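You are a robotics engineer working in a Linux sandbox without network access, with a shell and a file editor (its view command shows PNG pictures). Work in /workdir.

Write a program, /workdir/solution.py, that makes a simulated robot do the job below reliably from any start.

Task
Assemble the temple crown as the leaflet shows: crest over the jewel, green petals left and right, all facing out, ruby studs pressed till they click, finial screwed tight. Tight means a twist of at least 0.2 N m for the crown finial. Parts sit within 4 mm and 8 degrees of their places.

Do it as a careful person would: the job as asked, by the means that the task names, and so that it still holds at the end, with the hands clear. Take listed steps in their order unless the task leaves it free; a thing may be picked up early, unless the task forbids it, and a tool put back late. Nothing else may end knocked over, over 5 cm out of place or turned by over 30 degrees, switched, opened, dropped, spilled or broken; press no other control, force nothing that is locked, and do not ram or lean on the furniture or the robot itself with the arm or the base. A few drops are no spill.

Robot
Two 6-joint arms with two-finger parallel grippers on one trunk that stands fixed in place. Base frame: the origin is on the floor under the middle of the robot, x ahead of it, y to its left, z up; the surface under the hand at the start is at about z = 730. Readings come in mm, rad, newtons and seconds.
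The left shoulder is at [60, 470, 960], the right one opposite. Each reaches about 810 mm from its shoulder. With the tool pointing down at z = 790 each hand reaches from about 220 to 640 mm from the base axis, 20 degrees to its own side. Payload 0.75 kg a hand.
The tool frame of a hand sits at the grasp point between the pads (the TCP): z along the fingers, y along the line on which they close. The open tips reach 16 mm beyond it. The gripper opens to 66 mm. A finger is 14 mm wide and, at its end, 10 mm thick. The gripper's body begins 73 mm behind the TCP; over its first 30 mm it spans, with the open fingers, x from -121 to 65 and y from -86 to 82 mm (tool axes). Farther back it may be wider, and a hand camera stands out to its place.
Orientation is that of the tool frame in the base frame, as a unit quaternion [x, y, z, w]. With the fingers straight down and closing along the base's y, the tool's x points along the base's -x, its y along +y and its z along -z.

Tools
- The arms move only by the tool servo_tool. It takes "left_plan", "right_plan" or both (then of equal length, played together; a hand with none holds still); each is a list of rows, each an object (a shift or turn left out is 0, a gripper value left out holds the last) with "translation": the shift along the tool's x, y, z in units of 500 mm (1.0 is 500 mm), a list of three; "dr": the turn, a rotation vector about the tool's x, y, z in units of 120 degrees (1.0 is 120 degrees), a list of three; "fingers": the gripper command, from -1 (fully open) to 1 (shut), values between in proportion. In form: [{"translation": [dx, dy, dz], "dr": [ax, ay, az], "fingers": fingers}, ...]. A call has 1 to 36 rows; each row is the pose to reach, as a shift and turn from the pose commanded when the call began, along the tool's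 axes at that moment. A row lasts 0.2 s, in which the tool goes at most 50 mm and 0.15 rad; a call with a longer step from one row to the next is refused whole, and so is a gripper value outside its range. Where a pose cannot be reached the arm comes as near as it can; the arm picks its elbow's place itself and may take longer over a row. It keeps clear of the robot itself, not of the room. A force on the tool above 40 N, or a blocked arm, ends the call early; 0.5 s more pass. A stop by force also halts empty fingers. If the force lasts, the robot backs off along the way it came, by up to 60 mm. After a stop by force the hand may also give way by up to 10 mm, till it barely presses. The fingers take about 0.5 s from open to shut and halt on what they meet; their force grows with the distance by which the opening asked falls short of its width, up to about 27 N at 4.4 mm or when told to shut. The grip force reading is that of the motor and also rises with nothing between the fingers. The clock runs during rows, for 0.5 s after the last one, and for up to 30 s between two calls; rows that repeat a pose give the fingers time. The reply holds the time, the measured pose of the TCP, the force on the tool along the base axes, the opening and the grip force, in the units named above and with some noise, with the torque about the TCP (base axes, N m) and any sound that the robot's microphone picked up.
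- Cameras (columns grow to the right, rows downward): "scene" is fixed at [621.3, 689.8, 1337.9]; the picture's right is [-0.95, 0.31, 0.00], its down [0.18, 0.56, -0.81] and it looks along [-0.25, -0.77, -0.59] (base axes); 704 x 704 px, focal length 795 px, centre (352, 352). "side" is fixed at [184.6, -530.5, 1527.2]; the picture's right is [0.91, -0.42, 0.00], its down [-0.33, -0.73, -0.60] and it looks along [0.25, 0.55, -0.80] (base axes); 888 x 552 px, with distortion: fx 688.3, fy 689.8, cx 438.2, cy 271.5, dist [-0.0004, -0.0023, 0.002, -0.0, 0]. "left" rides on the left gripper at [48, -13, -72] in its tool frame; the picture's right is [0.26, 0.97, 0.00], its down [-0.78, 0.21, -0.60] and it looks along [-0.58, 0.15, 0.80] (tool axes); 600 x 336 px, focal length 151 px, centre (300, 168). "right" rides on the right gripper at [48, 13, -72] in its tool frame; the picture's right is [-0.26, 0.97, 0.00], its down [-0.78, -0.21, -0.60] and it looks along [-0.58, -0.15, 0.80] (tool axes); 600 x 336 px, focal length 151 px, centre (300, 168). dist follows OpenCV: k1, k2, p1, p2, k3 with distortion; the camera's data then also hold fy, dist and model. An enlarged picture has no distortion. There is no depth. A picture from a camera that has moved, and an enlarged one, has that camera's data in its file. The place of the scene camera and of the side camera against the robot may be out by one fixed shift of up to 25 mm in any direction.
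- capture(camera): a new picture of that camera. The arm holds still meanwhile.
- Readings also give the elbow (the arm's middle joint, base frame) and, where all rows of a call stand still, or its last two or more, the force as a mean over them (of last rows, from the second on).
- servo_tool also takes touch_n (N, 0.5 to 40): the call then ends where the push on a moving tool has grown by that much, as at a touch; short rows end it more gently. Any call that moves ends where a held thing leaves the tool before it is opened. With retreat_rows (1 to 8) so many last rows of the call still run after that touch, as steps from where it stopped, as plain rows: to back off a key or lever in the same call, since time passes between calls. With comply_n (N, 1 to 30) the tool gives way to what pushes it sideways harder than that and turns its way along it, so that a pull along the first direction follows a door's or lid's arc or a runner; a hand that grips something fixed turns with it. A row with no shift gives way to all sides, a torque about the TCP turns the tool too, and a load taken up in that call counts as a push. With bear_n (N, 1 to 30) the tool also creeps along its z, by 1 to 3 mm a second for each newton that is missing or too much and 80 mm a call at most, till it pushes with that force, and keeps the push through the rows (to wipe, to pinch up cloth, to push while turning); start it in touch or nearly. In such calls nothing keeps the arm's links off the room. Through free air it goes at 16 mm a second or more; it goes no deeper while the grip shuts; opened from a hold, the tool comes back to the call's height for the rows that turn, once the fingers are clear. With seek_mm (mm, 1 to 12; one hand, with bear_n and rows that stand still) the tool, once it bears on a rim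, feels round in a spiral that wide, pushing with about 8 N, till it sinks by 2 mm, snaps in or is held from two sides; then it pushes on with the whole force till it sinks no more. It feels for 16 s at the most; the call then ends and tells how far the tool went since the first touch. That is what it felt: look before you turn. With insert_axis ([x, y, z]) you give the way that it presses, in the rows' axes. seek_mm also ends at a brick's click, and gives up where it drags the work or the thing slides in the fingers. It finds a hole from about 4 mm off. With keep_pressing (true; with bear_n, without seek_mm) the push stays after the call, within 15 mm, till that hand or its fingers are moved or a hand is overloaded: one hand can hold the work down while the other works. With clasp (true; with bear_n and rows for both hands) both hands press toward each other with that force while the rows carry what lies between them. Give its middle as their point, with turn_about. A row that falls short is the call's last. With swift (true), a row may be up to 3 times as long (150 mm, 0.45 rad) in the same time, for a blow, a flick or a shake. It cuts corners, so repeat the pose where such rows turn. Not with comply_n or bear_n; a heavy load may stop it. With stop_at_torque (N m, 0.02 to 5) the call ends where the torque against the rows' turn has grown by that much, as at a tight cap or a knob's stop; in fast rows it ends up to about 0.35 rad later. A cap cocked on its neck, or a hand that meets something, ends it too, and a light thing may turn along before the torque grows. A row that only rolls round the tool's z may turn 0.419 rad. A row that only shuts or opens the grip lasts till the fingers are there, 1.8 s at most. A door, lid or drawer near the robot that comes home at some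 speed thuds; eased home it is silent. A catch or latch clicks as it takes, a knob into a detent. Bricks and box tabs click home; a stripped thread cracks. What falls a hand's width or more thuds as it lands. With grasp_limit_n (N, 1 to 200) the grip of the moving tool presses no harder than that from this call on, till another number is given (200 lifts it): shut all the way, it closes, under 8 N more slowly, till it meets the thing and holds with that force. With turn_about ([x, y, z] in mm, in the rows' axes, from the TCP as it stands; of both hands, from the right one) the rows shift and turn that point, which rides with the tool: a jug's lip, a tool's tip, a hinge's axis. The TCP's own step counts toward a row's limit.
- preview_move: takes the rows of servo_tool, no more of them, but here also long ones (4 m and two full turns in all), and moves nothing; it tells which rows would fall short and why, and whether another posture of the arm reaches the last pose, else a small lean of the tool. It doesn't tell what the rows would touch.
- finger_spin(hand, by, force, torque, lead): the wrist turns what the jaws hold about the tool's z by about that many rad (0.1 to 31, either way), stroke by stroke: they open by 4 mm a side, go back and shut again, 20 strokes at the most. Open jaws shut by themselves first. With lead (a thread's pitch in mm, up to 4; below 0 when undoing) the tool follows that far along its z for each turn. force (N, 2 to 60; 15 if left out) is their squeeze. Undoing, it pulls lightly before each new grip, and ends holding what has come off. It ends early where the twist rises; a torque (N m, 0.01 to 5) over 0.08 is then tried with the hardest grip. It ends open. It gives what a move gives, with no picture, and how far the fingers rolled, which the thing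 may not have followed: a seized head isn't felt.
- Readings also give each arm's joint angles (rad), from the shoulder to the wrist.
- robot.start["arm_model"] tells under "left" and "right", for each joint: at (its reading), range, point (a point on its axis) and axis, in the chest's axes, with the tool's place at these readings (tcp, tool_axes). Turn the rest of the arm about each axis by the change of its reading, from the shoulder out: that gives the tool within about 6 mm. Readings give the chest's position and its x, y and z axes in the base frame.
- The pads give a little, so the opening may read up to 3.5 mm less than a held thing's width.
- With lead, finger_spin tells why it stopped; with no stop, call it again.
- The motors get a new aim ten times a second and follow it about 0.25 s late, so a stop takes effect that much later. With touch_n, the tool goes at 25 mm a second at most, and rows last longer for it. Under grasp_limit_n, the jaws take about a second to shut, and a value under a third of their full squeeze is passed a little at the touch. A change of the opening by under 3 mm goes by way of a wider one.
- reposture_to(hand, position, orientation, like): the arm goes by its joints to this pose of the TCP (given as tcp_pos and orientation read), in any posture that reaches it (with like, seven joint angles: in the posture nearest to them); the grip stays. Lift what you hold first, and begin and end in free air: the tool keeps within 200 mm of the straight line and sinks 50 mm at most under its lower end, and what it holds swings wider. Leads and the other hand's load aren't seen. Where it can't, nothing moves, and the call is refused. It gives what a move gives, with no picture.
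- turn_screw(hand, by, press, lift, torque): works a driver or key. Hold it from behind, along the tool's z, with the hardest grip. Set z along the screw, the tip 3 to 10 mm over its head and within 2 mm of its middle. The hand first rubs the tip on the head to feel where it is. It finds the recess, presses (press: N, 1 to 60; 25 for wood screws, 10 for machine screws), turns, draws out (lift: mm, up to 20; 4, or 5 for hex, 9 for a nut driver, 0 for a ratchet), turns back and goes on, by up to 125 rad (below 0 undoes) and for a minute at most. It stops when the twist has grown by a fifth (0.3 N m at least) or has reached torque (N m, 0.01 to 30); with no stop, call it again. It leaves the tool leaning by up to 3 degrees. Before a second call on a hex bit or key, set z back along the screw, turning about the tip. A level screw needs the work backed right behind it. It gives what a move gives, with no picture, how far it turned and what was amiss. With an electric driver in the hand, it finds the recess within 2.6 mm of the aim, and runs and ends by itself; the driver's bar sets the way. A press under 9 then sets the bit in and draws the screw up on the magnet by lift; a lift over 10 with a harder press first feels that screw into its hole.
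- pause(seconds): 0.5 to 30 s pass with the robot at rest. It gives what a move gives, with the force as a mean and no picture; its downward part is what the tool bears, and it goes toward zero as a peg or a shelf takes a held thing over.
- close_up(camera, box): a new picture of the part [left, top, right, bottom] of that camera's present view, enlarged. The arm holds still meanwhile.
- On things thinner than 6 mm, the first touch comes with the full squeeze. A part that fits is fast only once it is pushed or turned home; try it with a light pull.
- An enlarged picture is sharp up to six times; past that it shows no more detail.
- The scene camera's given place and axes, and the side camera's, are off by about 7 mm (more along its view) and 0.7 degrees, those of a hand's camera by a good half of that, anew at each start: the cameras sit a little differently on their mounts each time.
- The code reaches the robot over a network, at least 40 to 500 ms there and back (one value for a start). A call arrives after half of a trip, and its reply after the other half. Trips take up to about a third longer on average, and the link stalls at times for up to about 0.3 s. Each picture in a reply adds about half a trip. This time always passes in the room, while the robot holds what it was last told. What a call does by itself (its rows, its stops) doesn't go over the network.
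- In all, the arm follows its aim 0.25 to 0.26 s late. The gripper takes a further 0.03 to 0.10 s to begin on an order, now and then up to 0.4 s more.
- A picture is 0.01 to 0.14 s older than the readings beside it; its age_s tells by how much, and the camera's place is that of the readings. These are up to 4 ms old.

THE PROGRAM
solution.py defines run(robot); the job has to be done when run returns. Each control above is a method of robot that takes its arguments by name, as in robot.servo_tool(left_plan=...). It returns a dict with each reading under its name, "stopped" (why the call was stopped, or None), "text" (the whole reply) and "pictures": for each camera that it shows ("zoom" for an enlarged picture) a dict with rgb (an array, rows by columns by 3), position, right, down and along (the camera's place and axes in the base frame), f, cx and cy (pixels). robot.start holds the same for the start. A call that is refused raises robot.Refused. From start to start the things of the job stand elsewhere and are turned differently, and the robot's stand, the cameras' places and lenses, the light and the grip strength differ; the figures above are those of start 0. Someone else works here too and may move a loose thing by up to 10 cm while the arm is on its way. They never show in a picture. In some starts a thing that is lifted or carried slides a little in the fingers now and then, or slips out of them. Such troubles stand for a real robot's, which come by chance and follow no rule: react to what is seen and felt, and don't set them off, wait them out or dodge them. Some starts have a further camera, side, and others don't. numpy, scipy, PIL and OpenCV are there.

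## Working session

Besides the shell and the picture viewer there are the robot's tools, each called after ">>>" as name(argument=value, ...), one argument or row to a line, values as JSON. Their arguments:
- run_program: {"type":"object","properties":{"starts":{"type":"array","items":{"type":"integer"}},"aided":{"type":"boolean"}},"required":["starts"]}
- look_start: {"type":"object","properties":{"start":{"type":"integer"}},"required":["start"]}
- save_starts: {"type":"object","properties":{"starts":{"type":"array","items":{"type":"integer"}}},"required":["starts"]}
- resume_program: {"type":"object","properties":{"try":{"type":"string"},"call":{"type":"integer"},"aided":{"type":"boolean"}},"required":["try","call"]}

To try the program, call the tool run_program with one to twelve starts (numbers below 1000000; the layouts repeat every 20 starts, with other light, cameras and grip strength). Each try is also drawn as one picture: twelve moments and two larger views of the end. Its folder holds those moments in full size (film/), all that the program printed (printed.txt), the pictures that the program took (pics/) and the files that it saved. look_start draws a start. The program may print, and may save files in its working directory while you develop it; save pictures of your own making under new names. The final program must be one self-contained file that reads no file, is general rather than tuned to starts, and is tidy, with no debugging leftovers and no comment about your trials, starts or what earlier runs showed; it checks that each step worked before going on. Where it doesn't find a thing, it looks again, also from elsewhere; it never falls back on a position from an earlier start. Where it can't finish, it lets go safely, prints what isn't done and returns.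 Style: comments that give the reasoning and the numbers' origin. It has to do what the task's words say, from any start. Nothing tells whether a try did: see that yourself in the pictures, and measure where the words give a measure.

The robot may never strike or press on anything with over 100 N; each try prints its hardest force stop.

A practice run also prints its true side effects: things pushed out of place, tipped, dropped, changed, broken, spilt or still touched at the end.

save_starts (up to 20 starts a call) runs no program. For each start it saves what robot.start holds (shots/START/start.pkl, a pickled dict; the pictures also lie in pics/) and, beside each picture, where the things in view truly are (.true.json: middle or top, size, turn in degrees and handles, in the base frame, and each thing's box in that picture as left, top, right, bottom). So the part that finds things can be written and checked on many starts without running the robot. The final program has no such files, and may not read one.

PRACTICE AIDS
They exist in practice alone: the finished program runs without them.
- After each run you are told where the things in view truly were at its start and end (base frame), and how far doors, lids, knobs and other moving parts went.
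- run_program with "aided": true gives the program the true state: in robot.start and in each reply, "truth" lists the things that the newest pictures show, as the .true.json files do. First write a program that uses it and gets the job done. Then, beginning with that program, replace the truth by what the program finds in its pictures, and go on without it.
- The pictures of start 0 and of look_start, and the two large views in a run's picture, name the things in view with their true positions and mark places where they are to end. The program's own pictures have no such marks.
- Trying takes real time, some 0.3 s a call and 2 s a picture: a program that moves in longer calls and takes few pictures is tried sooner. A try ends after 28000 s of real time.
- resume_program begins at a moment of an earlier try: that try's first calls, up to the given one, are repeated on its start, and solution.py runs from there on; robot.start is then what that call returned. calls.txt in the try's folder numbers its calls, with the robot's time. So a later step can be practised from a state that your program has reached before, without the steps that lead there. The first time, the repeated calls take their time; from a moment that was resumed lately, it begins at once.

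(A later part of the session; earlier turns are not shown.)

>>> run_program(
  starts=[60,61,65,68,70,74,75,79,78,62,64,72],
  aided=true,
)

```text
start 60: the program ran to its end; ended at 1955 s after 1137 calls; force stops 0; side effects: none; picture: runs/024_start60/film.png
truly, at the start (base frame, mm): red petal middle [342.0, -176.0, 780.0], turned -90.0 degrees; green petal middle [342.0, -246.0, 780.0], turned -90.0 degrees; red petal middle [342.0, -316.0, 780.0], turned -90.0 degrees; red petal middle [412.0, -176.0, 780.0], turned -90.0 degrees; red petal middle [412.0, -246.0, 780.0], turned -90.0 degrees; green petal middle [412.0, -316.0, 780.0], turned -90.0 degrees; gold crest middle [492.0, -186.0, 791.0], turned -90.0 degrees; halo middle [567.0, -301.0, 828.0], turned -90.0 degrees; wide tier middle [447.0, 105.0, 773.0], turned -7.0 degrees; round tier middle [314.0, 336.0, 761.0], turned 153.0 degrees; beaded ring middle [535.0, 222.0, 751.0], turned 102.0 degrees; small tier middle [493.0, 327.0, 758.0], turned 6.0 degrees; ruby stud middle [522.0, 24.0, 760.0], turned -90.0 degrees; ruby stud middle [522.0, -26.0, 760.0], turned -90.0 degrees; ruby stud middle [522.0, -76.0, 760.0], turned -90.0 degrees; ruby stud middle [572.0, 24.0, 760.0], turned -90.0 degrees
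truly, at the end (base frame, mm): red petal middle [426.0, -64.0, 796.0], turned 45.0 degrees; green petal middle [389.0, -80.0, 796.0], turned 0.0 degrees; red petal middle [426.0, 9.0, 796.0], turned 135.0 degrees; red petal middle [352.0, -64.0, 796.0], turned -45.0 degrees; red petal middle [353.0, 9.0, 796.0], turned -135.0 degrees; green petal middle [390.0, 24.0, 796.0], turned 180.0 degrees; gold crest middle [337.0, -27.0, 807.0], turned -90.0 degrees; halo middle [441.0, -28.0, 844.0], turned 89.0 degrees; wide tier middle [389.0, -28.0, 809.0], turned -32.0 degrees; round tier middle [389.0, -28.0, 853.0], turned -7.0 degrees; beaded ring middle [389.0, -28.0, 875.0], turned 41.0 degrees; small tier middle [389.0, -27.0, 895.0], turned 35.0 degrees; ruby stud middle [418.0, -12.0, 822.0], turned -148.0 degrees; ruby stud middle [388.0, -61.0, 822.0], turned -51.0 degrees; ruby stud middle [361.0, -11.0, 822.0], turned 176.0 degrees; ruby stud middle [390.0, 5.0, 822.0], turned -144.0 degrees
Trouble with the halo: the right hand doesn't get to its grip.
The crown is assembled.

start 61: the program ran to its end; ended at 1912 s after 1215 calls; force stops 0; side effects: none; picture: runs/024_start61/film.png
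truly, at the start (base frame, mm): red petal middle [292.0, -126.0, 780.0], turned -90.0 degrees; green petal middle [292.0, -196.0, 780.0], turned -90.0 degrees; red petal middle [292.0, -266.0, 780.0], turned -90.0 degrees; red petal middle [362.0, -126.0, 780.0], turned -90.0 degrees; red petal middle [362.0, -196.0, 780.0], turned -90.0 degrees; green petal middle [362.0, -266.0, 780.0], turned -90.0 degrees; gold crest middle [442.0, -136.0, 791.0], turned -90.0 degrees; halo middle [517.0, -251.0, 828.0], turned -90.0 degrees; wide tier middle [347.0, 150.0, 773.0], turned 173.0 degrees; round tier middle [412.0, 263.0, 761.0], turned 126.0 degrees; beaded ring middle [491.0, 304.0, 751.0], turned -68.0 degrees; small tier middle [429.0, 443.0, 743.0], turned -76.0 degrees; ruby stud middle [472.0, 74.0, 760.0], turned -90.0 degrees; ruby stud middle [472.0, 24.0, 760.0], turned -90.0 degrees; ruby stud middle [472.0, -26.0, 760.0], turned -90.0 degrees; ruby stud middle [522.0, 74.0, 760.0], turned -90.0 degrees
truly, at the end (base frame, mm): red petal middle [377.0, 66.0, 796.0], turned 134.0 degrees; green petal middle [340.0, -22.0, 796.0], turned -1.0 degrees; red petal middle [303.0, -7.0, 796.0], turned -46.0 degrees; red petal middle [304.0, 66.0, 796.0], turned -136.0 degrees; red petal middle [377.0, -8.0, 796.0], turned 44.0 degrees; green petal middle [341.0, 81.0, 796.0], turned 180.0 degrees; gold crest middle [288.0, 30.0, 807.0], turned -91.0 degrees; halo middle [393.0, 29.0, 844.0], turned 89.0 degrees; wide tier middle [341.0, 30.0, 809.0], turned -152.0 degrees; round tier middle [341.0, 30.0, 853.0], turned -152.0 degrees; beaded ring middle [341.0, 30.0, 875.0], turned 18.0 degrees; small tier middle [340.0, 29.0, 895.0], turned 140.0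 degrees; ruby stud middle [342.0, 63.0, 822.0], turned -142.0 degrees; ruby stud middle [313.0, 47.0, 822.0], turned -103.0 degrees; ruby stud middle [340.0, -3.0, 822.0], turned -50.0 degrees; ruby stud middle [312.0, 14.0, 822.0], turned 0.0 degrees
Trouble with the wide tier: the wide tier isn't where it should be.
The crown is assembled.

start 65: the program ran to its end; ended at 1844 s after 1122 calls; force stops 0; side effects: none; picture: runs/024_start65/film.png
truly, at the start (base frame, mm): red petal middle [292.0, -226.0, 780.0], turned -90.0 degrees; green petal middle [292.0, -296.0, 780.0], turned -90.0 degrees; red petal middle [292.0, -366.0, 780.0], turned -90.0 degrees; red petal middle [362.0, -226.0, 780.0], turned -90.0 degrees; red petal middle [362.0, -296.0, 780.0], turned -90.0 degrees; green petal middle [362.0, -366.0, 780.0], turned -90.0 degrees; gold crest middle [442.0, -236.0, 791.0], turned -90.0 degrees; halo middle [517.0, -351.0, 828.0], turned -90.0 degrees; wide tier middle [315.0, 70.0, 773.0], turned -140.0 degrees; round tier middle [402.0, 324.0, 746.0], turned -165.0 degrees; beaded ring middle [400.0, 243.0, 751.0], turned -79.0 degrees; small tier middle [539.0, 180.0, 758.0], turned 70.0 degrees; ruby stud middle [472.0, -26.0, 760.0], turned -90.0 degrees; ruby stud middle [472.0, -76.0, 760.0], turned -90.0 degrees; ruby stud middle [472.0, -126.0, 760.0], turned -90.0 degrees; ruby stud middle [522.0, -26.0, 760.0], turned -90.0 degrees
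truly, at the end (base frame, mm): red petal middle [307.0, -114.0, 796.0], turned -45.0 degrees; green petal middle [343.0, -129.0, 796.0], turned 0.0 degrees; red petal middle [307.0, -40.0, 796.0], turned -136.0 degrees; red petal middle [380.0, -114.0, 796.0], turned 45.0 degrees; red petal middle [381.0, -41.0, 796.0], turned 135.0 degrees; green petal middle [344.0, -25.0, 796.0], turned 180.0 degrees; gold crest middle [292.0, -77.0, 807.0], turned -90.0 degrees; halo middle [395.0, -77.0, 844.0], turned 89.0 degrees; wide tier middle [344.0, -77.0, 809.0], turned -93.0 degrees; round tier middle [344.0, -77.0, 853.0], turned 42.0 degrees; beaded ring middle [344.0, -78.0, 875.0], turned 167.0 degrees; small tier middle [344.0, -77.0, 895.0], turned 119.0 degrees; ruby stud middle [342.0, -110.0, 822.0], turned -50.0 degrees; ruby stud middle [316.0, -59.0, 822.0], turned 177.0 degrees; ruby stud middle [345.0, -44.0, 822.0], turned 137.0 degrees; ruby stud middle [373.0, -61.0, 822.0], turned 76.0 degrees
Trouble with the small tier: the small tier isn't where it should be.
The crown is assembled.

start 68: the program ran to its end; ended at 1888 s after 1145 calls; force stops 0; side effects: none; picture: runs/024_start68/film.png
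truly, at the start (base frame, mm): red petal middle [342.0, -176.0, 780.0], turned -90.0 degrees; green petal middle [342.0, -246.0, 780.0], turned -90.0 degrees; red petal middle [342.0, -316.0, 780.0], turned -90.0 degrees; red petal middle [412.0, -176.0, 780.0], turned -90.0 degrees; red petal middle [412.0, -246.0, 780.0], turned -90.0 degrees; green petal middle [412.0, -316.0, 780.0], turned -90.0 degrees; gold crest middle [492.0, -186.0, 791.0], turned -90.0 degrees; halo middle [567.0, -301.0, 828.0], turned -90.0 degrees; wide tier middle [339.0, 146.0, 773.0], turned -64.0 degrees; round tier middle [523.0, 336.0, 761.0], turned -169.0 degrees; beaded ring middle [427.0, 362.0, 744.0], turned -147.0 degrees; small tier middle [395.0, 258.0, 758.0], turned 2.0 degrees; ruby stud middle [522.0, 24.0, 760.0], turned -90.0 degrees; ruby stud middle [522.0, -26.0, 760.0], turned -90.0 degrees; ruby stud middle [522.0, -76.0, 760.0], turned -90.0 degrees; ruby stud middle [572.0, 24.0, 760.0], turned -90.0 degrees
truly, at the end (base frame, mm): red petal middle [350.0, -65.0, 796.0], turned -46.0 degrees; green petal middle [386.0, -81.0, 796.0], turned -1.0 degrees; red petal middle [424.0, -67.0, 796.0], turned 43.0 degrees; red petal middle [352.0, 8.0, 796.0], turned -137.0 degrees; red petal middle [426.0, 6.0, 796.0], turned 133.0 degrees; green petal middle [389.0, 22.0, 796.0], turned 178.0 degrees; gold crest middle [336.0, -28.0, 807.0], turned -91.0 degrees; halo middle [440.0, -31.0, 844.0], turned 89.0 degrees; wide tier middle [388.0, -30.0, 809.0], turned -31.0 degrees; round tier middle [388.0, -29.0, 853.0], turned 80.0 degrees; beaded ring middle [388.0, -29.0, 875.0], turned 41.0 degrees; small tier middle [388.0, -30.0, 895.0], turned 80.0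 degrees; ruby stud middle [388.0, 3.0, 822.0], turned -123.0 degrees; ruby stud middle [359.0, -46.0, 822.0], turned -80.0 degrees; ruby stud middle [359.0, -13.0, 822.0], turned 168.0 degrees; ruby stud middle [417.0, -13.0, 822.0], turned -178.0 degrees
The crown is assembled.

start 70: the program ran to its end; ended at 1773 s after 1081 calls; force stops 0; side effects: none; picture: runs/024_start70/film.png
truly, at the start (base frame, mm): red petal middle [292.0, -226.0, 780.0], turned -90.0 degrees; green petal middle [292.0, -296.0, 780.0], turned -90.0 degrees; red petal middle [292.0, -366.0, 780.0], turned -90.0 degrees; red petal middle [362.0, -226.0, 780.0], turned -90.0 degrees; red petal middle [362.0, -296.0, 780.0], turned -90.0 degrees; green petal middle [362.0, -366.0, 780.0], turned -90.0 degrees; gold crest middle [442.0, -236.0, 791.0], turned -90.0 degrees; halo middle [517.0, -351.0, 828.0], turned -90.0 degrees; wide tier middle [377.0, 315.0, 769.0], turned -92.0 degrees; round tier middle [280.0, 207.0, 761.0], turned -174.0 degrees; beaded ring middle [552.0, 167.0, 751.0], turned 94.0 degrees; small tier middle [418.0, 160.0, 758.0], turned 71.0 degrees; ruby stud middle [472.0, -26.0, 760.0], turned -90.0 degrees; ruby stud middle [472.0, -76.0, 760.0], turned -90.0 degrees; ruby stud middle [472.0, -126.0, 760.0], turned -90.0 degrees; ruby stud middle [522.0, -26.0, 760.0], turned -90.0 degrees
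truly, at the end (base frame, mm): red petal middle [303.0, -112.0, 796.0], turned -47.0 degrees; green petal middle [340.0, -129.0, 796.0], turned -3.0 degrees; red petal middle [306.0, -40.0, 796.0], turned -137.0 degrees; red petal middle [377.0, -115.0, 796.0], turned 43.0 degrees; red petal middle [380.0, -42.0, 796.0], turned 133.0 degrees; green petal middle [343.0, -26.0, 796.0], turned 178.0 degrees; gold crest middle [289.0, -76.0, 807.0], turned -92.0 degrees; halo middle [394.0, -79.0, 844.0], turned 88.0 degrees; wide tier middle [341.0, -77.0, 809.0], turned 89.0 degrees; round tier middle [342.0, -78.0, 853.0], turned -77.0 degrees; beaded ring middle [342.0, -78.0, 875.0], turned 36.0 degrees; small tier middle [342.0, -78.0, 895.0], turned 114.0 degrees; ruby stud middle [340.0, -110.0, 822.0], turned -50.0 degrees; ruby stud middle [313.0, -60.0, 822.0], turned 171.0 degrees; ruby stud middle [342.0, -44.0, 822.0], turned 138.0 degrees; ruby stud middle [370.0, -61.0, 822.0], turned 78.0 degrees
The crown is assembled.

start 74: the program ran to its end; ended at 2103 s after 1237 calls; force stops 0; side effects: none; picture: runs/024_start74/film.png
truly, at the start (base frame, mm): red petal middle [342.0, -126.0, 780.0], turned -90.0 degrees; green petal middle [342.0, -196.0, 780.0], turned -90.0 degrees; red petal middle [342.0, -266.0, 780.0], turned -90.0 degrees; red petal middle [412.0, -126.0, 780.0], turned -90.0 degrees; red petal middle [412.0, -196.0, 780.0], turned -90.0 degrees; green petal middle [412.0, -266.0, 780.0], turned -90.0 degrees; gold crest middle [492.0, -136.0, 791.0], turned -90.0 degrees; halo middle [567.0, -251.0, 828.0], turned -90.0 degrees; wide tier middle [381.0, 284.0, 773.0], turned -105.0 degrees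; round tier middle [423.0, 476.0, 746.0], turned -153.0 degrees; beaded ring middle [583.0, 235.0, 751.0], turned 116.0 degrees; small tier middle [299.0, 380.0, 758.0], turned -93.0 degrees; ruby stud middle [522.0, 74.0, 760.0], turned -90.0 degrees; ruby stud middle [522.0, 24.0, 760.0], turned -90.0 degrees; ruby stud middle [522.0, -26.0, 760.0], turned -90.0 degrees; ruby stud middle [572.0, 74.0, 760.0], turned -90.0 degrees
truly, at the end (base frame, mm): red petal middle [429.0, 60.0, 796.0], turned 133.0 degrees; green petal middle [390.0, -28.0, 796.0], turned -2.0 degrees; red petal middle [354.0, -11.0, 796.0], turned -47.0 degrees; red petal middle [356.0, 62.0, 796.0], turned -137.0 degrees; red petal middle [427.0, -13.0, 796.0], turned 43.0 degrees; green petal middle [393.0, 76.0, 796.0], turned 178.0 degrees; gold crest middle [340.0, 26.0, 807.0], turned -92.0 degrees; halo middle [443.0, 22.0, 844.0], turned 88.0 degrees; wide tier middle [392.0, 24.0, 809.0], turned -153.0 degrees; round tier middle [392.0, 24.0, 853.0], turned -137.0 degrees; beaded ring middle [392.0, 24.0, 875.0], turned 79.0 degrees; small tier middle [392.0, 24.0, 895.0], turned 19.0 degrees; ruby stud middle [364.0, 42.0, 822.0], turned -136.0 degrees; ruby stud middle [421.0, 39.0, 822.0], turned 175.0 degrees; ruby stud middle [362.0, 9.0, 822.0], turned -76.0 degrees; ruby stud middle [394.0, 57.0, 822.0], turned -142.0 degrees
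The crown is assembled.

start 75: the program ran to its end; ended at 2035 s after 1226 calls; force stops 0; side effects: none; picture: runs/024_start75/film.png
truly, at the start (base frame, mm): red petal middle [342.0, -176.0, 780.0], turned -90.0 degrees; green petal middle [342.0, -246.0, 780.0], turned -90.0 degrees; red petal middle [342.0, -316.0, 780.0], turned -90.0 degrees; red petal middle [412.0, -176.0, 780.0], turned -90.0 degrees; red petal middle [412.0, -246.0, 780.0], turned -90.0 degrees; green petal middle [412.0, -316.0, 780.0], turned -90.0 degrees; gold crest middle [492.0, -186.0, 791.0], turned -90.0 degrees; halo middle [567.0, -301.0, 828.0], turned -90.0 degrees; wide tier middle [474.0, 209.0, 773.0], turned -14.0 degrees; round tier middle [311.0, 325.0, 761.0], turned 69.0 degrees; beaded ring middle [581.0, 157.0, 751.0], turned 27.0 degrees; small tier middle [548.0, 316.0, 758.0], turned -144.0 degrees; ruby stud middle [522.0, 24.0, 760.0], turned -90.0 degrees; ruby stud middle [522.0, -26.0, 760.0], turned -90.0 degrees; ruby stud middle [522.0, -76.0, 760.0], turned -90.0 degrees; ruby stud middle [572.0, 24.0, 760.0], turned -90.0 degrees
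truly, at the end (base frame, mm): red petal middle [352.0, -62.0, 796.0], turned -47.0 degrees; green petal middle [388.0, -78.0, 796.0], turned -2.0 degrees; red petal middle [425.0, -65.0, 796.0], turned 43.0 degrees; red petal middle [355.0, 11.0, 796.0], turned -137.0 degrees; red petal middle [428.0, 8.0, 796.0], turned 133.0 degrees; green petal middle [392.0, 25.0, 796.0], turned 177.0 degrees; gold crest middle [338.0, -25.0, 807.0], turned -92.0 degrees; halo middle [442.0, -29.0, 844.0], turned 88.0 degrees; wide tier middle [390.0, -27.0, 809.0], turned -152.0 degrees; round tier middle [390.0, -27.0, 853.0], turned -95.0 degrees; beaded ring middle [390.0, -27.0, 875.0], turned -3.0 degrees; small tier middle [390.0, -27.0, 895.0], turned -151.0 degrees; ruby stud middle [392.0, 6.0, 822.0], turned -124.0 degrees; ruby stud middle [361.0, -42.0, 822.0], turned -80.0 degrees; ruby stud middle [362.0, -9.0, 822.0], turned 166.0 degrees; ruby stud middle [419.0, -12.0, 822.0], turned -174.0 degrees
Trouble with the ruby stud: the ruby stud sits askew in the fingers.
Trouble with the finial: the right hand doesn't get to its grip.
The crown is assembled.

start 79: the program ran to its end; ended at 2133 s after 1195 calls; force stops 0; side effects: none; picture: runs/024_start79/film.png
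truly, at the start (base frame, mm): red petal middle [342.0, -176.0, 780.0], turned -90.0 degrees; green petal middle [342.0, -246.0, 780.0], turned -90.0 degrees; red petal middle [342.0, -316.0, 780.0], turned -90.0 degrees; red petal middle [412.0, -176.0, 780.0], turned -90.0 degrees; red petal middle [412.0, -246.0, 780.0], turned -90.0 degrees; green petal middle [412.0, -316.0, 780.0], turned -90.0 degrees; gold crest middle [492.0, -186.0, 791.0], turned -90.0 degrees; halo middle [567.0, -301.0, 828.0], turned -90.0 degrees; wide tier middle [344.0, 129.0, 773.0], turned 10.0 degrees; round tier middle [326.0, 244.0, 761.0], turned -88.0 degrees; beaded ring middle [447.0, 161.0, 751.0], turned 43.0 degrees; small tier middle [531.0, 160.0, 758.0], turned -16.0 degrees; ruby stud middle [522.0, 24.0, 760.0], turned -90.0 degrees; ruby stud middle [522.0, -26.0, 760.0], turned -90.0 degrees; ruby stud middle [522.0, -76.0, 760.0], turned -90.0 degrees; ruby stud middle [572.0, 24.0, 760.0], turned -90.0 degrees
truly, at the end (base frame, mm): red petal middle [351.0, -63.0, 796.0], turned -48.0 degrees; green petal middle [386.0, -80.0, 796.0], turned -3.0 degrees; red petal middle [428.0, 6.0, 796.0], turned 133.0 degrees; red petal middle [425.0, -67.0, 796.0], turned 42.0 degrees; red petal middle [354.0, 10.0, 796.0], turned -138.0 degrees; green petal middle [392.0, 23.0, 796.0], turned 177.0 degrees; gold crest middle [337.0, -26.0, 807.0], turned -93.0 degrees; halo middle [441.0, -31.0, 844.0], turned 87.0 degrees; wide tier middle [389.0, -28.0, 809.0], turned -36.0 degrees; round tier middle [390.0, -29.0, 853.0], turned 131.0 degrees; beaded ring middle [389.0, -29.0, 875.0], turned -41.0 degrees; small tier middle [389.0, -28.0, 895.0], turned -36.0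 degrees; ruby stud middle [419.0, -15.0, 822.0], turned -174.0 degrees; ruby stud middle [359.0, -41.0, 822.0], turned -84.0 degrees; ruby stud middle [363.0, -9.0, 822.0], turned 173.0 degrees; ruby stud middle [393.0, 5.0, 822.0], turned -139.0 degrees
Trouble with the small tier: the small tier isn't where it should be.
Trouble with the finial: the right hand doesn't get to its grip.
The crown is assembled.

start 78: the program ran to its end; ended at 1779 s after 1053 calls; force stops 0; side effects: none; picture: runs/024_start78/film.png
truly, at the start (base frame, mm): red petal middle [292.0, -226.0, 780.0], turned -90.0 degrees; green petal middle [292.0, -296.0, 780.0], turned -90.0 degrees; red petal middle [292.0, -366.0, 780.0], turned -90.0 degrees; red petal middle [362.0, -226.0, 780.0], turned -90.0 degrees; red petal middle [362.0, -296.0, 780.0], turned -90.0 degrees; green petal middle [362.0, -366.0, 780.0], turned -90.0 degrees; gold crest middle [442.0, -236.0, 791.0], turned -90.0 degrees; halo middle [517.0, -351.0, 828.0], turned -90.0 degrees; wide tier middle [301.0, 48.0, 773.0], turned 90.0 degrees; round tier middle [285.0, 274.0, 761.0], turned 0.0 degrees; beaded ring middle [566.0, -48.0, 751.0], turned -14.0 degrees; small tier middle [497.0, 28.0, 758.0], turned 98.0 degrees; ruby stud middle [472.0, -26.0, 760.0], turned -90.0 degrees; ruby stud middle [472.0, -76.0, 760.0], turned -90.0 degrees; ruby stud middle [472.0, -126.0, 760.0], turned -90.0 degrees; ruby stud middle [522.0, -26.0, 760.0], turned -90.0 degrees
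truly, at the end (base frame, mm): red petal middle [301.0, -116.0, 796.0], turned -48.0 degrees; green petal middle [337.0, -133.0, 796.0], turned -3.0 degrees; red petal middle [305.0, -43.0, 796.0], turned -139.0 degrees; red petal middle [375.0, -120.0, 796.0], turned 42.0 degrees; red petal middle [379.0, -47.0, 796.0], turned 132.0 degrees; green petal middle [343.0, -30.0, 796.0], turned 177.0 degrees; gold crest middle [288.0, -79.0, 807.0], turned -94.0 degrees; halo middle [392.0, -84.0, 844.0], turned 87.0 degrees; wide tier middle [340.0, -82.0, 809.0], turned -153.0 degrees; round tier middle [341.0, -82.0, 853.0], turned -155.0 degrees; beaded ring middle [340.0, -82.0, 875.0], turned 79.0 degrees; small tier middle [340.0, -81.0, 895.0], turned 92.0 degrees; ruby stud middle [312.0, -64.0, 822.0], turned 158.0 degrees; ruby stud middle [369.0, -67.0, 822.0], turned 58.0 degrees; ruby stud middle [368.0, -100.0, 822.0], turned -35.0 degrees; ruby stud middle [311.0, -97.0, 822.0], turned -86.0 degrees
The crown is assembled.

start 62: the program ran to its end; ended at 2061 s after 1186 calls; force stops 0; side effects: none; picture: runs/024_start62/film.png
truly, at the start (base frame, mm): red petal middle [342.0, -176.0, 780.0], turned -90.0 degrees; green petal middle [342.0, -246.0, 780.0], turned -90.0 degrees; red petal middle [342.0, -316.0, 780.0], turned -90.0 degrees; red petal middle [412.0, -176.0, 780.0], turned -90.0 degrees; red petal middle [412.0, -246.0, 780.0], turned -90.0 degrees; green petal middle [412.0, -316.0, 780.0], turned -90.0 degrees; gold crest middle [492.0, -186.0, 791.0], turned -90.0 degrees; halo middle [567.0, -301.0, 828.0], turned -90.0 degrees; wide tier middle [405.0, 122.0, 773.0], turned 178.0 degrees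; round tier middle [370.0, 220.0, 761.0], turned 70.0 degrees; beaded ring middle [596.0, 191.0, 751.0], turned 0.0 degrees; small tier middle [411.0, 414.0, 743.0], turned 132.0 degrees; ruby stud middle [522.0, 24.0, 760.0], turned -90.0 degrees; ruby stud middle [522.0, -26.0, 760.0], turned -90.0 degrees; ruby stud middle [522.0, -76.0, 760.0], turned -90.0 degrees; ruby stud middle [572.0, 24.0, 760.0], turned -90.0 degrees
truly, at the end (base frame, mm): red petal middle [353.0, -66.0, 796.0], turned -45.0 degrees; green petal middle [390.0, -81.0, 796.0], turned -1.0 degrees; red petal middle [427.0, 7.0, 796.0], turned 135.0 degrees; red petal middle [427.0, -66.0, 796.0], turned 45.0 degrees; red petal middle [354.0, 7.0, 796.0], turned -135.0 degrees; green petal middle [391.0, 22.0, 796.0], turned 180.0 degrees; gold crest middle [338.0, -29.0, 807.0], turned -91.0 degrees; halo middle [442.0, -30.0, 844.0], turned 90.0 degrees; wide tier middle [390.0, -30.0, 809.0], turned -89.0 degrees; round tier middle [391.0, -30.0, 853.0], turned -57.0 degrees; beaded ring middle [390.0, -29.0, 875.0], turned -29.0 degrees; small tier middle [391.0, -29.0, 895.0], turned -82.0 degrees; ruby stud middle [418.0, -13.0, 822.0], turned -161.0 degrees; ruby stud middle [362.0, -47.0, 822.0], turned -78.0 degrees; ruby stud middle [361.0, -14.0, 822.0], turned 180.0 degrees; ruby stud middle [390.0, 3.0, 822.0], turned -138.0 degrees
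The crown is assembled.

start 64: the program ran to its end; ended at 2320 s after 1332 calls; force stops 0; side effects: none; picture: runs/024_start64/film.png
truly, at the start (base frame, mm): red petal middle [342.0, -176.0, 780.0], turned -90.0 degrees; green petal middle [342.0, -246.0, 780.0], turned -90.0 degrees; red petal middle [342.0, -316.0, 780.0], turned -90.0 degrees; red petal middle [412.0, -176.0, 780.0], turned -90.0 degrees; red petal middle [412.0, -246.0, 780.0], turned -90.0 degrees; green petal middle [412.0, -316.0, 780.0], turned -90.0 degrees; gold crest middle [492.0, -186.0, 791.0], turned -90.0 degrees; halo middle [567.0, -301.0, 828.0], turned -90.0 degrees; wide tier middle [487.0, 337.0, 773.0], turned 151.0 degrees; round tier middle [313.0, 204.0, 761.0], turned 43.0 degrees; beaded ring middle [496.0, 217.0, 751.0], turned -21.0 degrees; small tier middle [590.0, 75.0, 758.0], turned -26.0 degrees; ruby stud middle [522.0, 24.0, 760.0], turned -90.0 degrees; ruby stud middle [522.0, -26.0, 760.0], turned -90.0 degrees; ruby stud middle [522.0, -76.0, 760.0], turned -90.0 degrees; ruby stud middle [572.0, 24.0, 760.0], turned -90.0 degrees
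truly, at the end (base frame, mm): red petal middle [352.0, -63.0, 796.0], turned -46.0 degrees; green petal middle [389.0, -80.0, 796.0], turned -1.0 degrees; red petal middle [428.0, 8.0, 796.0], turned 134.0 degrees; red petal middle [426.0, -65.0, 796.0], turned 44.0 degrees; red petal middle [354.0, 9.0, 796.0], turned -137.0 degrees; green petal middle [391.0, 24.0, 796.0], turned 179.0 degrees; gold crest middle [338.0, -27.0, 807.0], turned -91.0 degrees; halo middle [440.0, -29.0, 844.0], turned 88.0 degrees; wide tier middle [390.0, -28.0, 809.0], turned 149.0 degrees; round tier middle [391.0, -28.0, 853.0], turned -84.0 degrees; beaded ring middle [390.0, -28.0, 875.0], turned 3.0 degrees; small tier middle [390.0, -28.0, 895.0], turned 17.0 degrees; ruby stud middle [390.0, 5.0, 822.0], turned -135.0 degrees; ruby stud middle [361.0, -44.0, 822.0], turned -80.0 degrees; ruby stud middle [361.0, -11.0, 822.0], turned 177.0 degrees; ruby stud middle [419.0, -12.0, 822.0], turned -174.0 degrees
Trouble with the halo: the halo hasn't stayed in its place.
Trouble with the halo: no hand can get the halo to its place.
Trouble with the halo: no hand can get the halo to its place.
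Trouble with the halo: no hand can get the halo to its place.
Trouble with the halo: no hand can get the halo to its place.
Trouble with the halo: no hand can get the halo to its place.
Trouble with the halo: no hand can get the halo to its place.
Not finished: the halo isn't on after 6 attempts.  Still to be put on: halo.

start 72: the program ran to its end; ended at 1795 s after 1109 calls; force stops 0; side effects: none; picture: runs/024_start72/film.png
truly, at the start (base frame, mm): red petal middle [342.0, -226.0, 780.0], turned -90.0 degrees; green petal middle [342.0, -296.0, 780.0], turned -90.0 degrees; red petal middle [342.0, -366.0, 780.0], turned -90.0 degrees; red petal middle [412.0, -226.0, 780.0], turned -90.0 degrees; red petal middle [412.0, -296.0, 780.0], turned -90.0 degrees; green petal middle [412.0, -366.0, 780.0], turned -90.0 degrees; gold crest middle [492.0, -236.0, 791.0], turned -90.0 degrees; halo middle [567.0, -351.0, 828.0], turned -90.0 degrees; wide tier middle [437.0, 324.0, 767.0], turned 102.0 degrees; round tier middle [344.0, 120.0, 761.0], turned 109.0 degrees; beaded ring middle [572.0, 146.0, 751.0], turned -78.0 degrees; small tier middle [470.0, 168.0, 758.0], turned -72.0 degrees; ruby stud middle [522.0, -26.0, 760.0], turned -90.0 degrees; ruby stud middle [522.0, -76.0, 760.0], turned -90.0 degrees; ruby stud middle [522.0, -126.0, 760.0], turned -90.0 degrees; ruby stud middle [572.0, -26.0, 760.0], turned -90.0 degrees
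truly, at the end (base frame, mm): red petal middle [353.0, -114.0, 796.0], turned -45.0 degrees; green petal middle [390.0, -130.0, 796.0], turned -1.0 degrees; red petal middle [426.0, -115.0, 796.0], turned 44.0 degrees; red petal middle [354.0, -41.0, 796.0], turned -136.0 degrees; red petal middle [427.0, -42.0, 796.0], turned 134.0 degrees; green petal middle [391.0, -26.0, 796.0], turned 179.0 degrees; gold crest middle [338.0, -77.0, 807.0], turned -91.0 degrees; halo middle [442.0, -79.0, 844.0], turned 89.0 degrees; wide tier middle [390.0, -78.0, 809.0], turned -31.0 degrees; round tier middle [390.0, -79.0, 853.0], turned 30.0 degrees; beaded ring middle [390.0, -78.0, 875.0], turned -139.0 degrees; small tier middle [390.0, -78.0, 895.0], turned -162.0 degrees; ruby stud middle [419.0, -62.0, 822.0], turned 38.0 degrees; ruby stud middle [361.0, -94.0, 822.0], turned -81.0 degrees; ruby stud middle [362.0, -61.0, 822.0], turned 168.0 degrees; ruby stud middle [391.0, -45.0, 822.0], turned -152.0 degrees
The crown is assembled.
```

```bash
cd /workdir && cp -r src src_ctx11a && for s in 60 61 65 68 70 74 75 79 78 62 64 72; do echo "--- $s"; grep -a "PRINT\|CRASH\|tightened" runs/024_start$s/log.txt | cut -c1-260; grep -a '!!' runs/024_start$s/log.txt | grep -av "snap\|click" | cut -c1-200 | head -5; done
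```

```text
--- 60
[1053 1796]    tightened [0.11, 0.09, 0.21, 0.16, 0.24, 0.24, 0.32] 0.11 q6 0.962 tip [ 0.1  0.2 12. ] w 24.1 F [-2.8, -4.1, 23.7] M [0.29, -0.08, 0.43]
[1088 1846] PRINT Trouble with the halo: the right hand doesn't get to its grip.
[1136 1933] PRINT The crown is assembled.
--- 61
[435 701] PRINT Trouble with the wide tier: the wide tier isn't where it should be.
[1153 1767]    tightened [0.05, 0.1, 0.13, 0.13, 0.19, 0.19, 0.18, 0.24, 0.21, 0.25, 0.26, 0.35] 0.09 q6 1.033 tip [-0.5 -0.1 10.9] w 24.0 F [-1.9, 0.4, 21.5] M [0.08, 0.15, 0.44]
[1214 1896] PRINT The crown is assembled.
--- 65
[763 1142] PRINT Trouble with the small tier: the small tier isn't where it should be.
[1049 1672]    tightened [0.13, 0.15, 0.15, 0.16, 0.2, 0.24, 0.33] 0.07 q6 0.758 tip [ 1.7 -0.1 10.7] w 24.2 F [4.8, 5.7, 31.5] M [-0.4, 0.01, 0.4]
[1121 1820] PRINT The crown is assembled.
--- 68
[1080 1730]    tightened [0.12, 0.13, 0.16, 0.21, 0.26, 0.27, 0.34] 0.09 q6 1.043 tip [ 0.7 -1.1 11.1] w 24.0 F [6.8, 6.4, 30.0] M [-0.1, -0.12, 0.43]
[1144 1869] PRINT The crown is assembled.
--- 70
[1027 1638]    tightened [0.13, 0.15, 0.22, 0.27, 0.22, 0.3] 0.11 q6 0.706 tip [-0.1 -0.2 14.3] w 23.6 F [0.2, -0.7, 24.9] M [-0.02, -0.16, 0.41]
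[1080 1748] PRINT The crown is assembled.
--- 74
[1147 1925]    tightened [0.14, 0.15, 0.18, 0.23, 0.22, 0.31] 0.08 q6 0.720 tip [ 0.   0.4 11.5] w 24.2 F [-1.7, -0.5, 31.1] M [-0.01, 0.16, 0.39]
[1236 2081] PRINT The crown is assembled.
--- 75
[671 1044] PRINT Trouble with the ruby stud: the ruby stud sits askew in the fingers.
[998 1568] PRINT Trouble with the finial: the right hand doesn't get to its grip.
[1158 1876]    tightened [0.12, 0.14, 0.17, 0.21, 0.23, 0.27, 0.3] 0.09 q6 0.762 tip [-0.2  0.2 10.9] w 23.9 F [-2.1, -3.3, 26.4] M [0.1, -0.07, 0.39]
[1225 2010] PRINT The crown is assembled.
--- 79
[782 1285] PRINT Trouble with the small tier: the small tier isn't where it should be.
[1020 1769] PRINT Trouble with the finial: the right hand doesn't get to its grip.
[1145 2001]    tightened [0.15, 0.19, 0.17, 0.2, 0.23, 0.25, 0.26, 0.26] 0.08 q6 0.825 tip [ 0.6 -0.4 11.6] w 24.3 F [4.4, 3.7, 27.2] M [-0.03, -0.13, 0.34]
[1194 2110] PRINT The crown is assembled.
--- 78
[1002 1662]    tightened [0.14, 0.19, 0.22, 0.22, 0.28, 0.26] 0.095 q6 0.424 tip [ 0.4 -0.4 12.8] w 23.8 F [3.1, 2.0, 27.7] M [0.06, -0.14, 0.36]
[1052 1755] PRINT The crown is assembled.
--- 62
[1125 1920]    tightened [0.17, 0.22, 0.23, 0.26, 0.08, 0.17, 0.19, 0.27, 0.28, 0.26] 0.09 q6 0.911 tip [-0.7 -0.5 11.6] w 24.0 F [-1.4, -2.2, 23.6] M [0.26, -0.1, 0.35]
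[1185 2038] PRINT The crown is assembled.
--- 64
[1086 1608]    tightened [0.07, 0.06, 0.13, 0.1, 0.09, 0.15, 0.13, 0.2, 0.09, 0.17, 0.13, 0.24, 0.27, 0.34] 0.09 q6 0.971 tip [-0.3 -0.1 11.6] w 23.7 F [-0.2, -1.8, 25.3] M [0.07, -0.09, 0.43]
[1149 1728] PRINT Trouble with the halo: the halo hasn't stayed in its place.
[1330 2305] PRINT Trouble with the halo: no hand can get the halo to its place.
[1331 2310] PRINT Trouble with the halo: no hand can get the halo to its place.
[1331 2310] PRINT Trouble with the halo: no hand can get the halo to its place.
[1331 2310] PRINT Trouble with the halo: no hand can get the halo to its place.
[1331 2310] PRINT Trouble with the halo: no hand can get the halo to its place.
[1331 2310] PRINT Trouble with the halo: no hand can get the halo to its place.
[1331 2310] PRINT Not finished: the halo isn't on after 6 attempts.  Still to be put on: halo.
--- 72
[1055 1677]    tightened [0.19, 0.2, 0.26, 0.25, 0.34] 0.09 q6 1.100 tip [ 1.6 -1.  11.4] w 23.8 F [3.3, 2.1, 32.9] M [-0.35, 0.11, 0.43]
[1108 1772] PRINT The crown is assembled.
```

```bash
cd /workdir && grep -an "== halo" -A75 runs/024_start64/log.txt | cut -c1-190 | head -110
```

```text
484:[1095 1631] == halo [ 175. -275.   20.] -> [49.9 -3.5 35.4] R 1.5 lean -15
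485-[1098 1637]   verdict halo 376 0.94
486-[1102 1640]   verdict halo 318 0.95
487-[1106 1644]   descend [ 0.5  0.8 24.2] -> [-1.  -1.1 -3.6] in 4 turn [ 0.1  0.4 -0. ]
488-[1112 1649]   descend [-0.6 -1.  17.5] -> [ 0.1  0.  -0.4] in 5 turn [ 0.9 -0.5  1. ]
489-[1113 1651]   grip 0 w 3.3 f 32.9 moved [-0.7  0.1 -2.1]
490-[1125 1668]   fit base 3 v 2069 0.67 [0.  0.4 0.2] [ 0. -0. -0.]
491-[1125 1668]   fit wide tier 3 v 621 0.73 [-0.  -0.  -0.1] [0.1 0.1 0.1]
492-[1130 1690]   descend [ 1.4 -1.  29.5] -> [ 0.4  0.2 16.5] in 5 turn [-0.3 -1.  -1.3]
493-[1131 1691]   sink to 11 True [ 0.3 -1.5  4. ] in 1 F [1.6, 1.5, 1.7]
494-[1132 1692]   sink to 1 True [ 0.3 -1.5 -0.2] in 1 F [-0.2, 0.9, 2.5]
495-[1133 1693]    press 3 [ 0.9 -1.3 -1.5] F [3.2, 1.2, 16.8] w 3.3
496-[1135 1695]   grip 12.3 w 12.0 f 0.1 moved [ 0.1 -0.3 -2.8]
497-[1142 1700]   fit base 3 v 4214 0.62 [-0.   0.3  0.1] [ 0.1  0.  -0.1]
498-[1142 1700]   fit wide tier 3 v 1490 0.71 [-0.1  0.  -0.1] [ 0.1  0.  -0.1]
499-[1142 1700]   verdict halo 533 0.43
500-[1149 1728]   fit base 4 v 4946 0.66 [0.  0.2 0.1] [0.1 0.  0.1]
501-[1149 1728]   fit wide tier 4 v 1539 0.77 [ 0.1 -0.1 -0. ] [-0.1 -0.1  0. ]
502-[1149 1728]   verdict halo 652 0.44
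503-[1149 1728] PRINT Trouble with the halo: the halo hasn't stayed in its place.
504-[1155 1759]   fit base 4 v 4842 0.74 [ 0.  -0.3 -0. ] [-0.1  0.  -0. ]
505-[1155 1759]   fit wide tier 4 v 1602 0.76 [ 0.  -0.1 -0.1] [-0.  -0.1 -0.2]
506-[1155 1759]   verdict halo 835 0.53
507-[1155 1759] DONE halo truth [([440.0, -29.0, 844.0], 88.0, 2)] model [442.  -28.9 843.7] base [-2.1 -2.1] -1.1 cpu 534
508-[1155 1759] checkpoint 1155 
509-[1161 1779]   fit base 4 v 7775 0.7 [-0.1  0.3  0.1] [ 0.1 -0.  -0.1]
510-[1161 1779]   fit wide tier 4 v 2505 0.8 [-0.  -0.1 -0. ] [-0.1  0.1  0.1]
511-[1161 1779]   verdict crest 721 0.92
512-[1161 1779]   verdict red petal 234 0.87
513-[1161 1779]   verdict red petal 285 0.81
514-[1161 1779]   verdict red petal 447 0.88
515-[1161 1779]   verdict red petal 495 0.87
516-[1161 1779]   verdict green petal 198 0.78
517-[1161 1779]   verdict green petal 465 0.87
518-[1161 1779]   verdict wide tier 632 0.78
519-[1161 1779]   verdict round tier 335 0.85
520-[1161 1779]   verdict beaded ring 349 0.87
521-[1161 1779]   verdict small tier 291 0.75
522-[1161 1779]   verdict finial 618 0.64
523-[1161 1779]   verdict halo 633 0.44
524-[1167 1804]   fit base 4 v 6826 0.67 [ 0. -0. -0.] [0. 0. 0.]
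525-[1167 1804]   fit wide tier 4 v 2278 0.73 [-0.  -0.1  0. ] [-0.  0.  0.]
526-[1167 1804]   verdict halo 789 0.45
527-[1173 1827]   fit base 4 v 5095 0.74 [0.1 0.  0.1] [-0.1  0.   0.2]
528-[1173 1827]   fit wide tier 4 v 1819 0.77 [-0.   0.2  0. ] [ 0.  -0.1 -0. ]
529-[1173 1827]   verdict halo 719 0.47
530-[1184 1865] identify [ 107.  -102.5    0. ] 3 halov:72/0.06
531-[1191 1894] identify [ 92. -55.   0.] 3 halov:70/0.05
532-[1196 1907] identify [ 94.5 -80.    0. ] 3 halov:106/0.09
533-[1201 1921] identify [ 94.5 -30.    0. ] 3 halov:74/0.12
534-[1206 1939] identify [ 127.  -122.5    0. ] 3 halov:154/0.19
535-[1213 1959] identify [ 134.5 -217.5    0. ] 4 halov:202/0.13
536-[1218 1984] identify [ 137.  -192.5    0. ] 3 halov:53/0.06
537-[1224 2001] identify [ 137. -165.    0.] 4 halov:175/0.10
538-[1230 2024] identify [-2.  -1.7 44.9] 3 halov:187/0.47
539-[1241 2058] identify [ 152. -115.    0.] 3 halov:262/0.17
540-[1246 2079] identify [ 157. -140.    0.] 3 halov:78/0.06
541-[1251 2099] identify [ 129.5 -102.5    0. ] 3 halov:198/0.14
542-[1256 2110] identify [ 162. -165.    0.] 3 halov:262/0.21
543-[1261 2120] identify [ 97.  -42.5   0. ] 3 halov:227/0.19
544-[1267 2135] identify [169.5 -95.    0. ] 4 halov:123/0.09
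545-[1272 2152] identify [102.  -17.5   0. ] 3 halov:52/0.06
546-[1277 2161] identify [ 177.  -122.5    0. ] 3 halov:101/0.09
547-[1290 2190] identify [ 89.5 -45.    0. ] 3 halov:45/0.04
548-[1296 2202] identify [ 92. -70.   0.] 4 halov:134/0.08
549-[1302 2226] identify [ 94.5 -20.    0. ] 3 halov:169/0.14
550-[1307 2236] identify [92.  5.  0.] 3 halov:80/0.07
551-[1314 2255] identify [89.5 30.   0. ] 4 halov:139/0.09
552-[1320 2280] identify [ 89.5 -95.    0. ] 2 halov:126/0.13
553-[1326 2290] identify [114.5 -57.5   0. ] 4 halov:74/0.07
554-[1330 2305] identify [ 64.5 -47.5   0. ] 2 halov:370/0.63
555-[1330 2305] PRINT Trouble with the halo: no hand can get the halo to its place.
556-[1331 2310] PRINT Trouble with the halo: no hand can get the halo to its place.
557-[1331 2310] PRINT Trouble with the halo: no hand can get the halo to its place.
558-[1331 2310] PRINT Trouble with the halo: no hand can get the halo to its place.
559-[1331 2310] PRINT Trouble with the halo: no hand can get the halo to its place.
```

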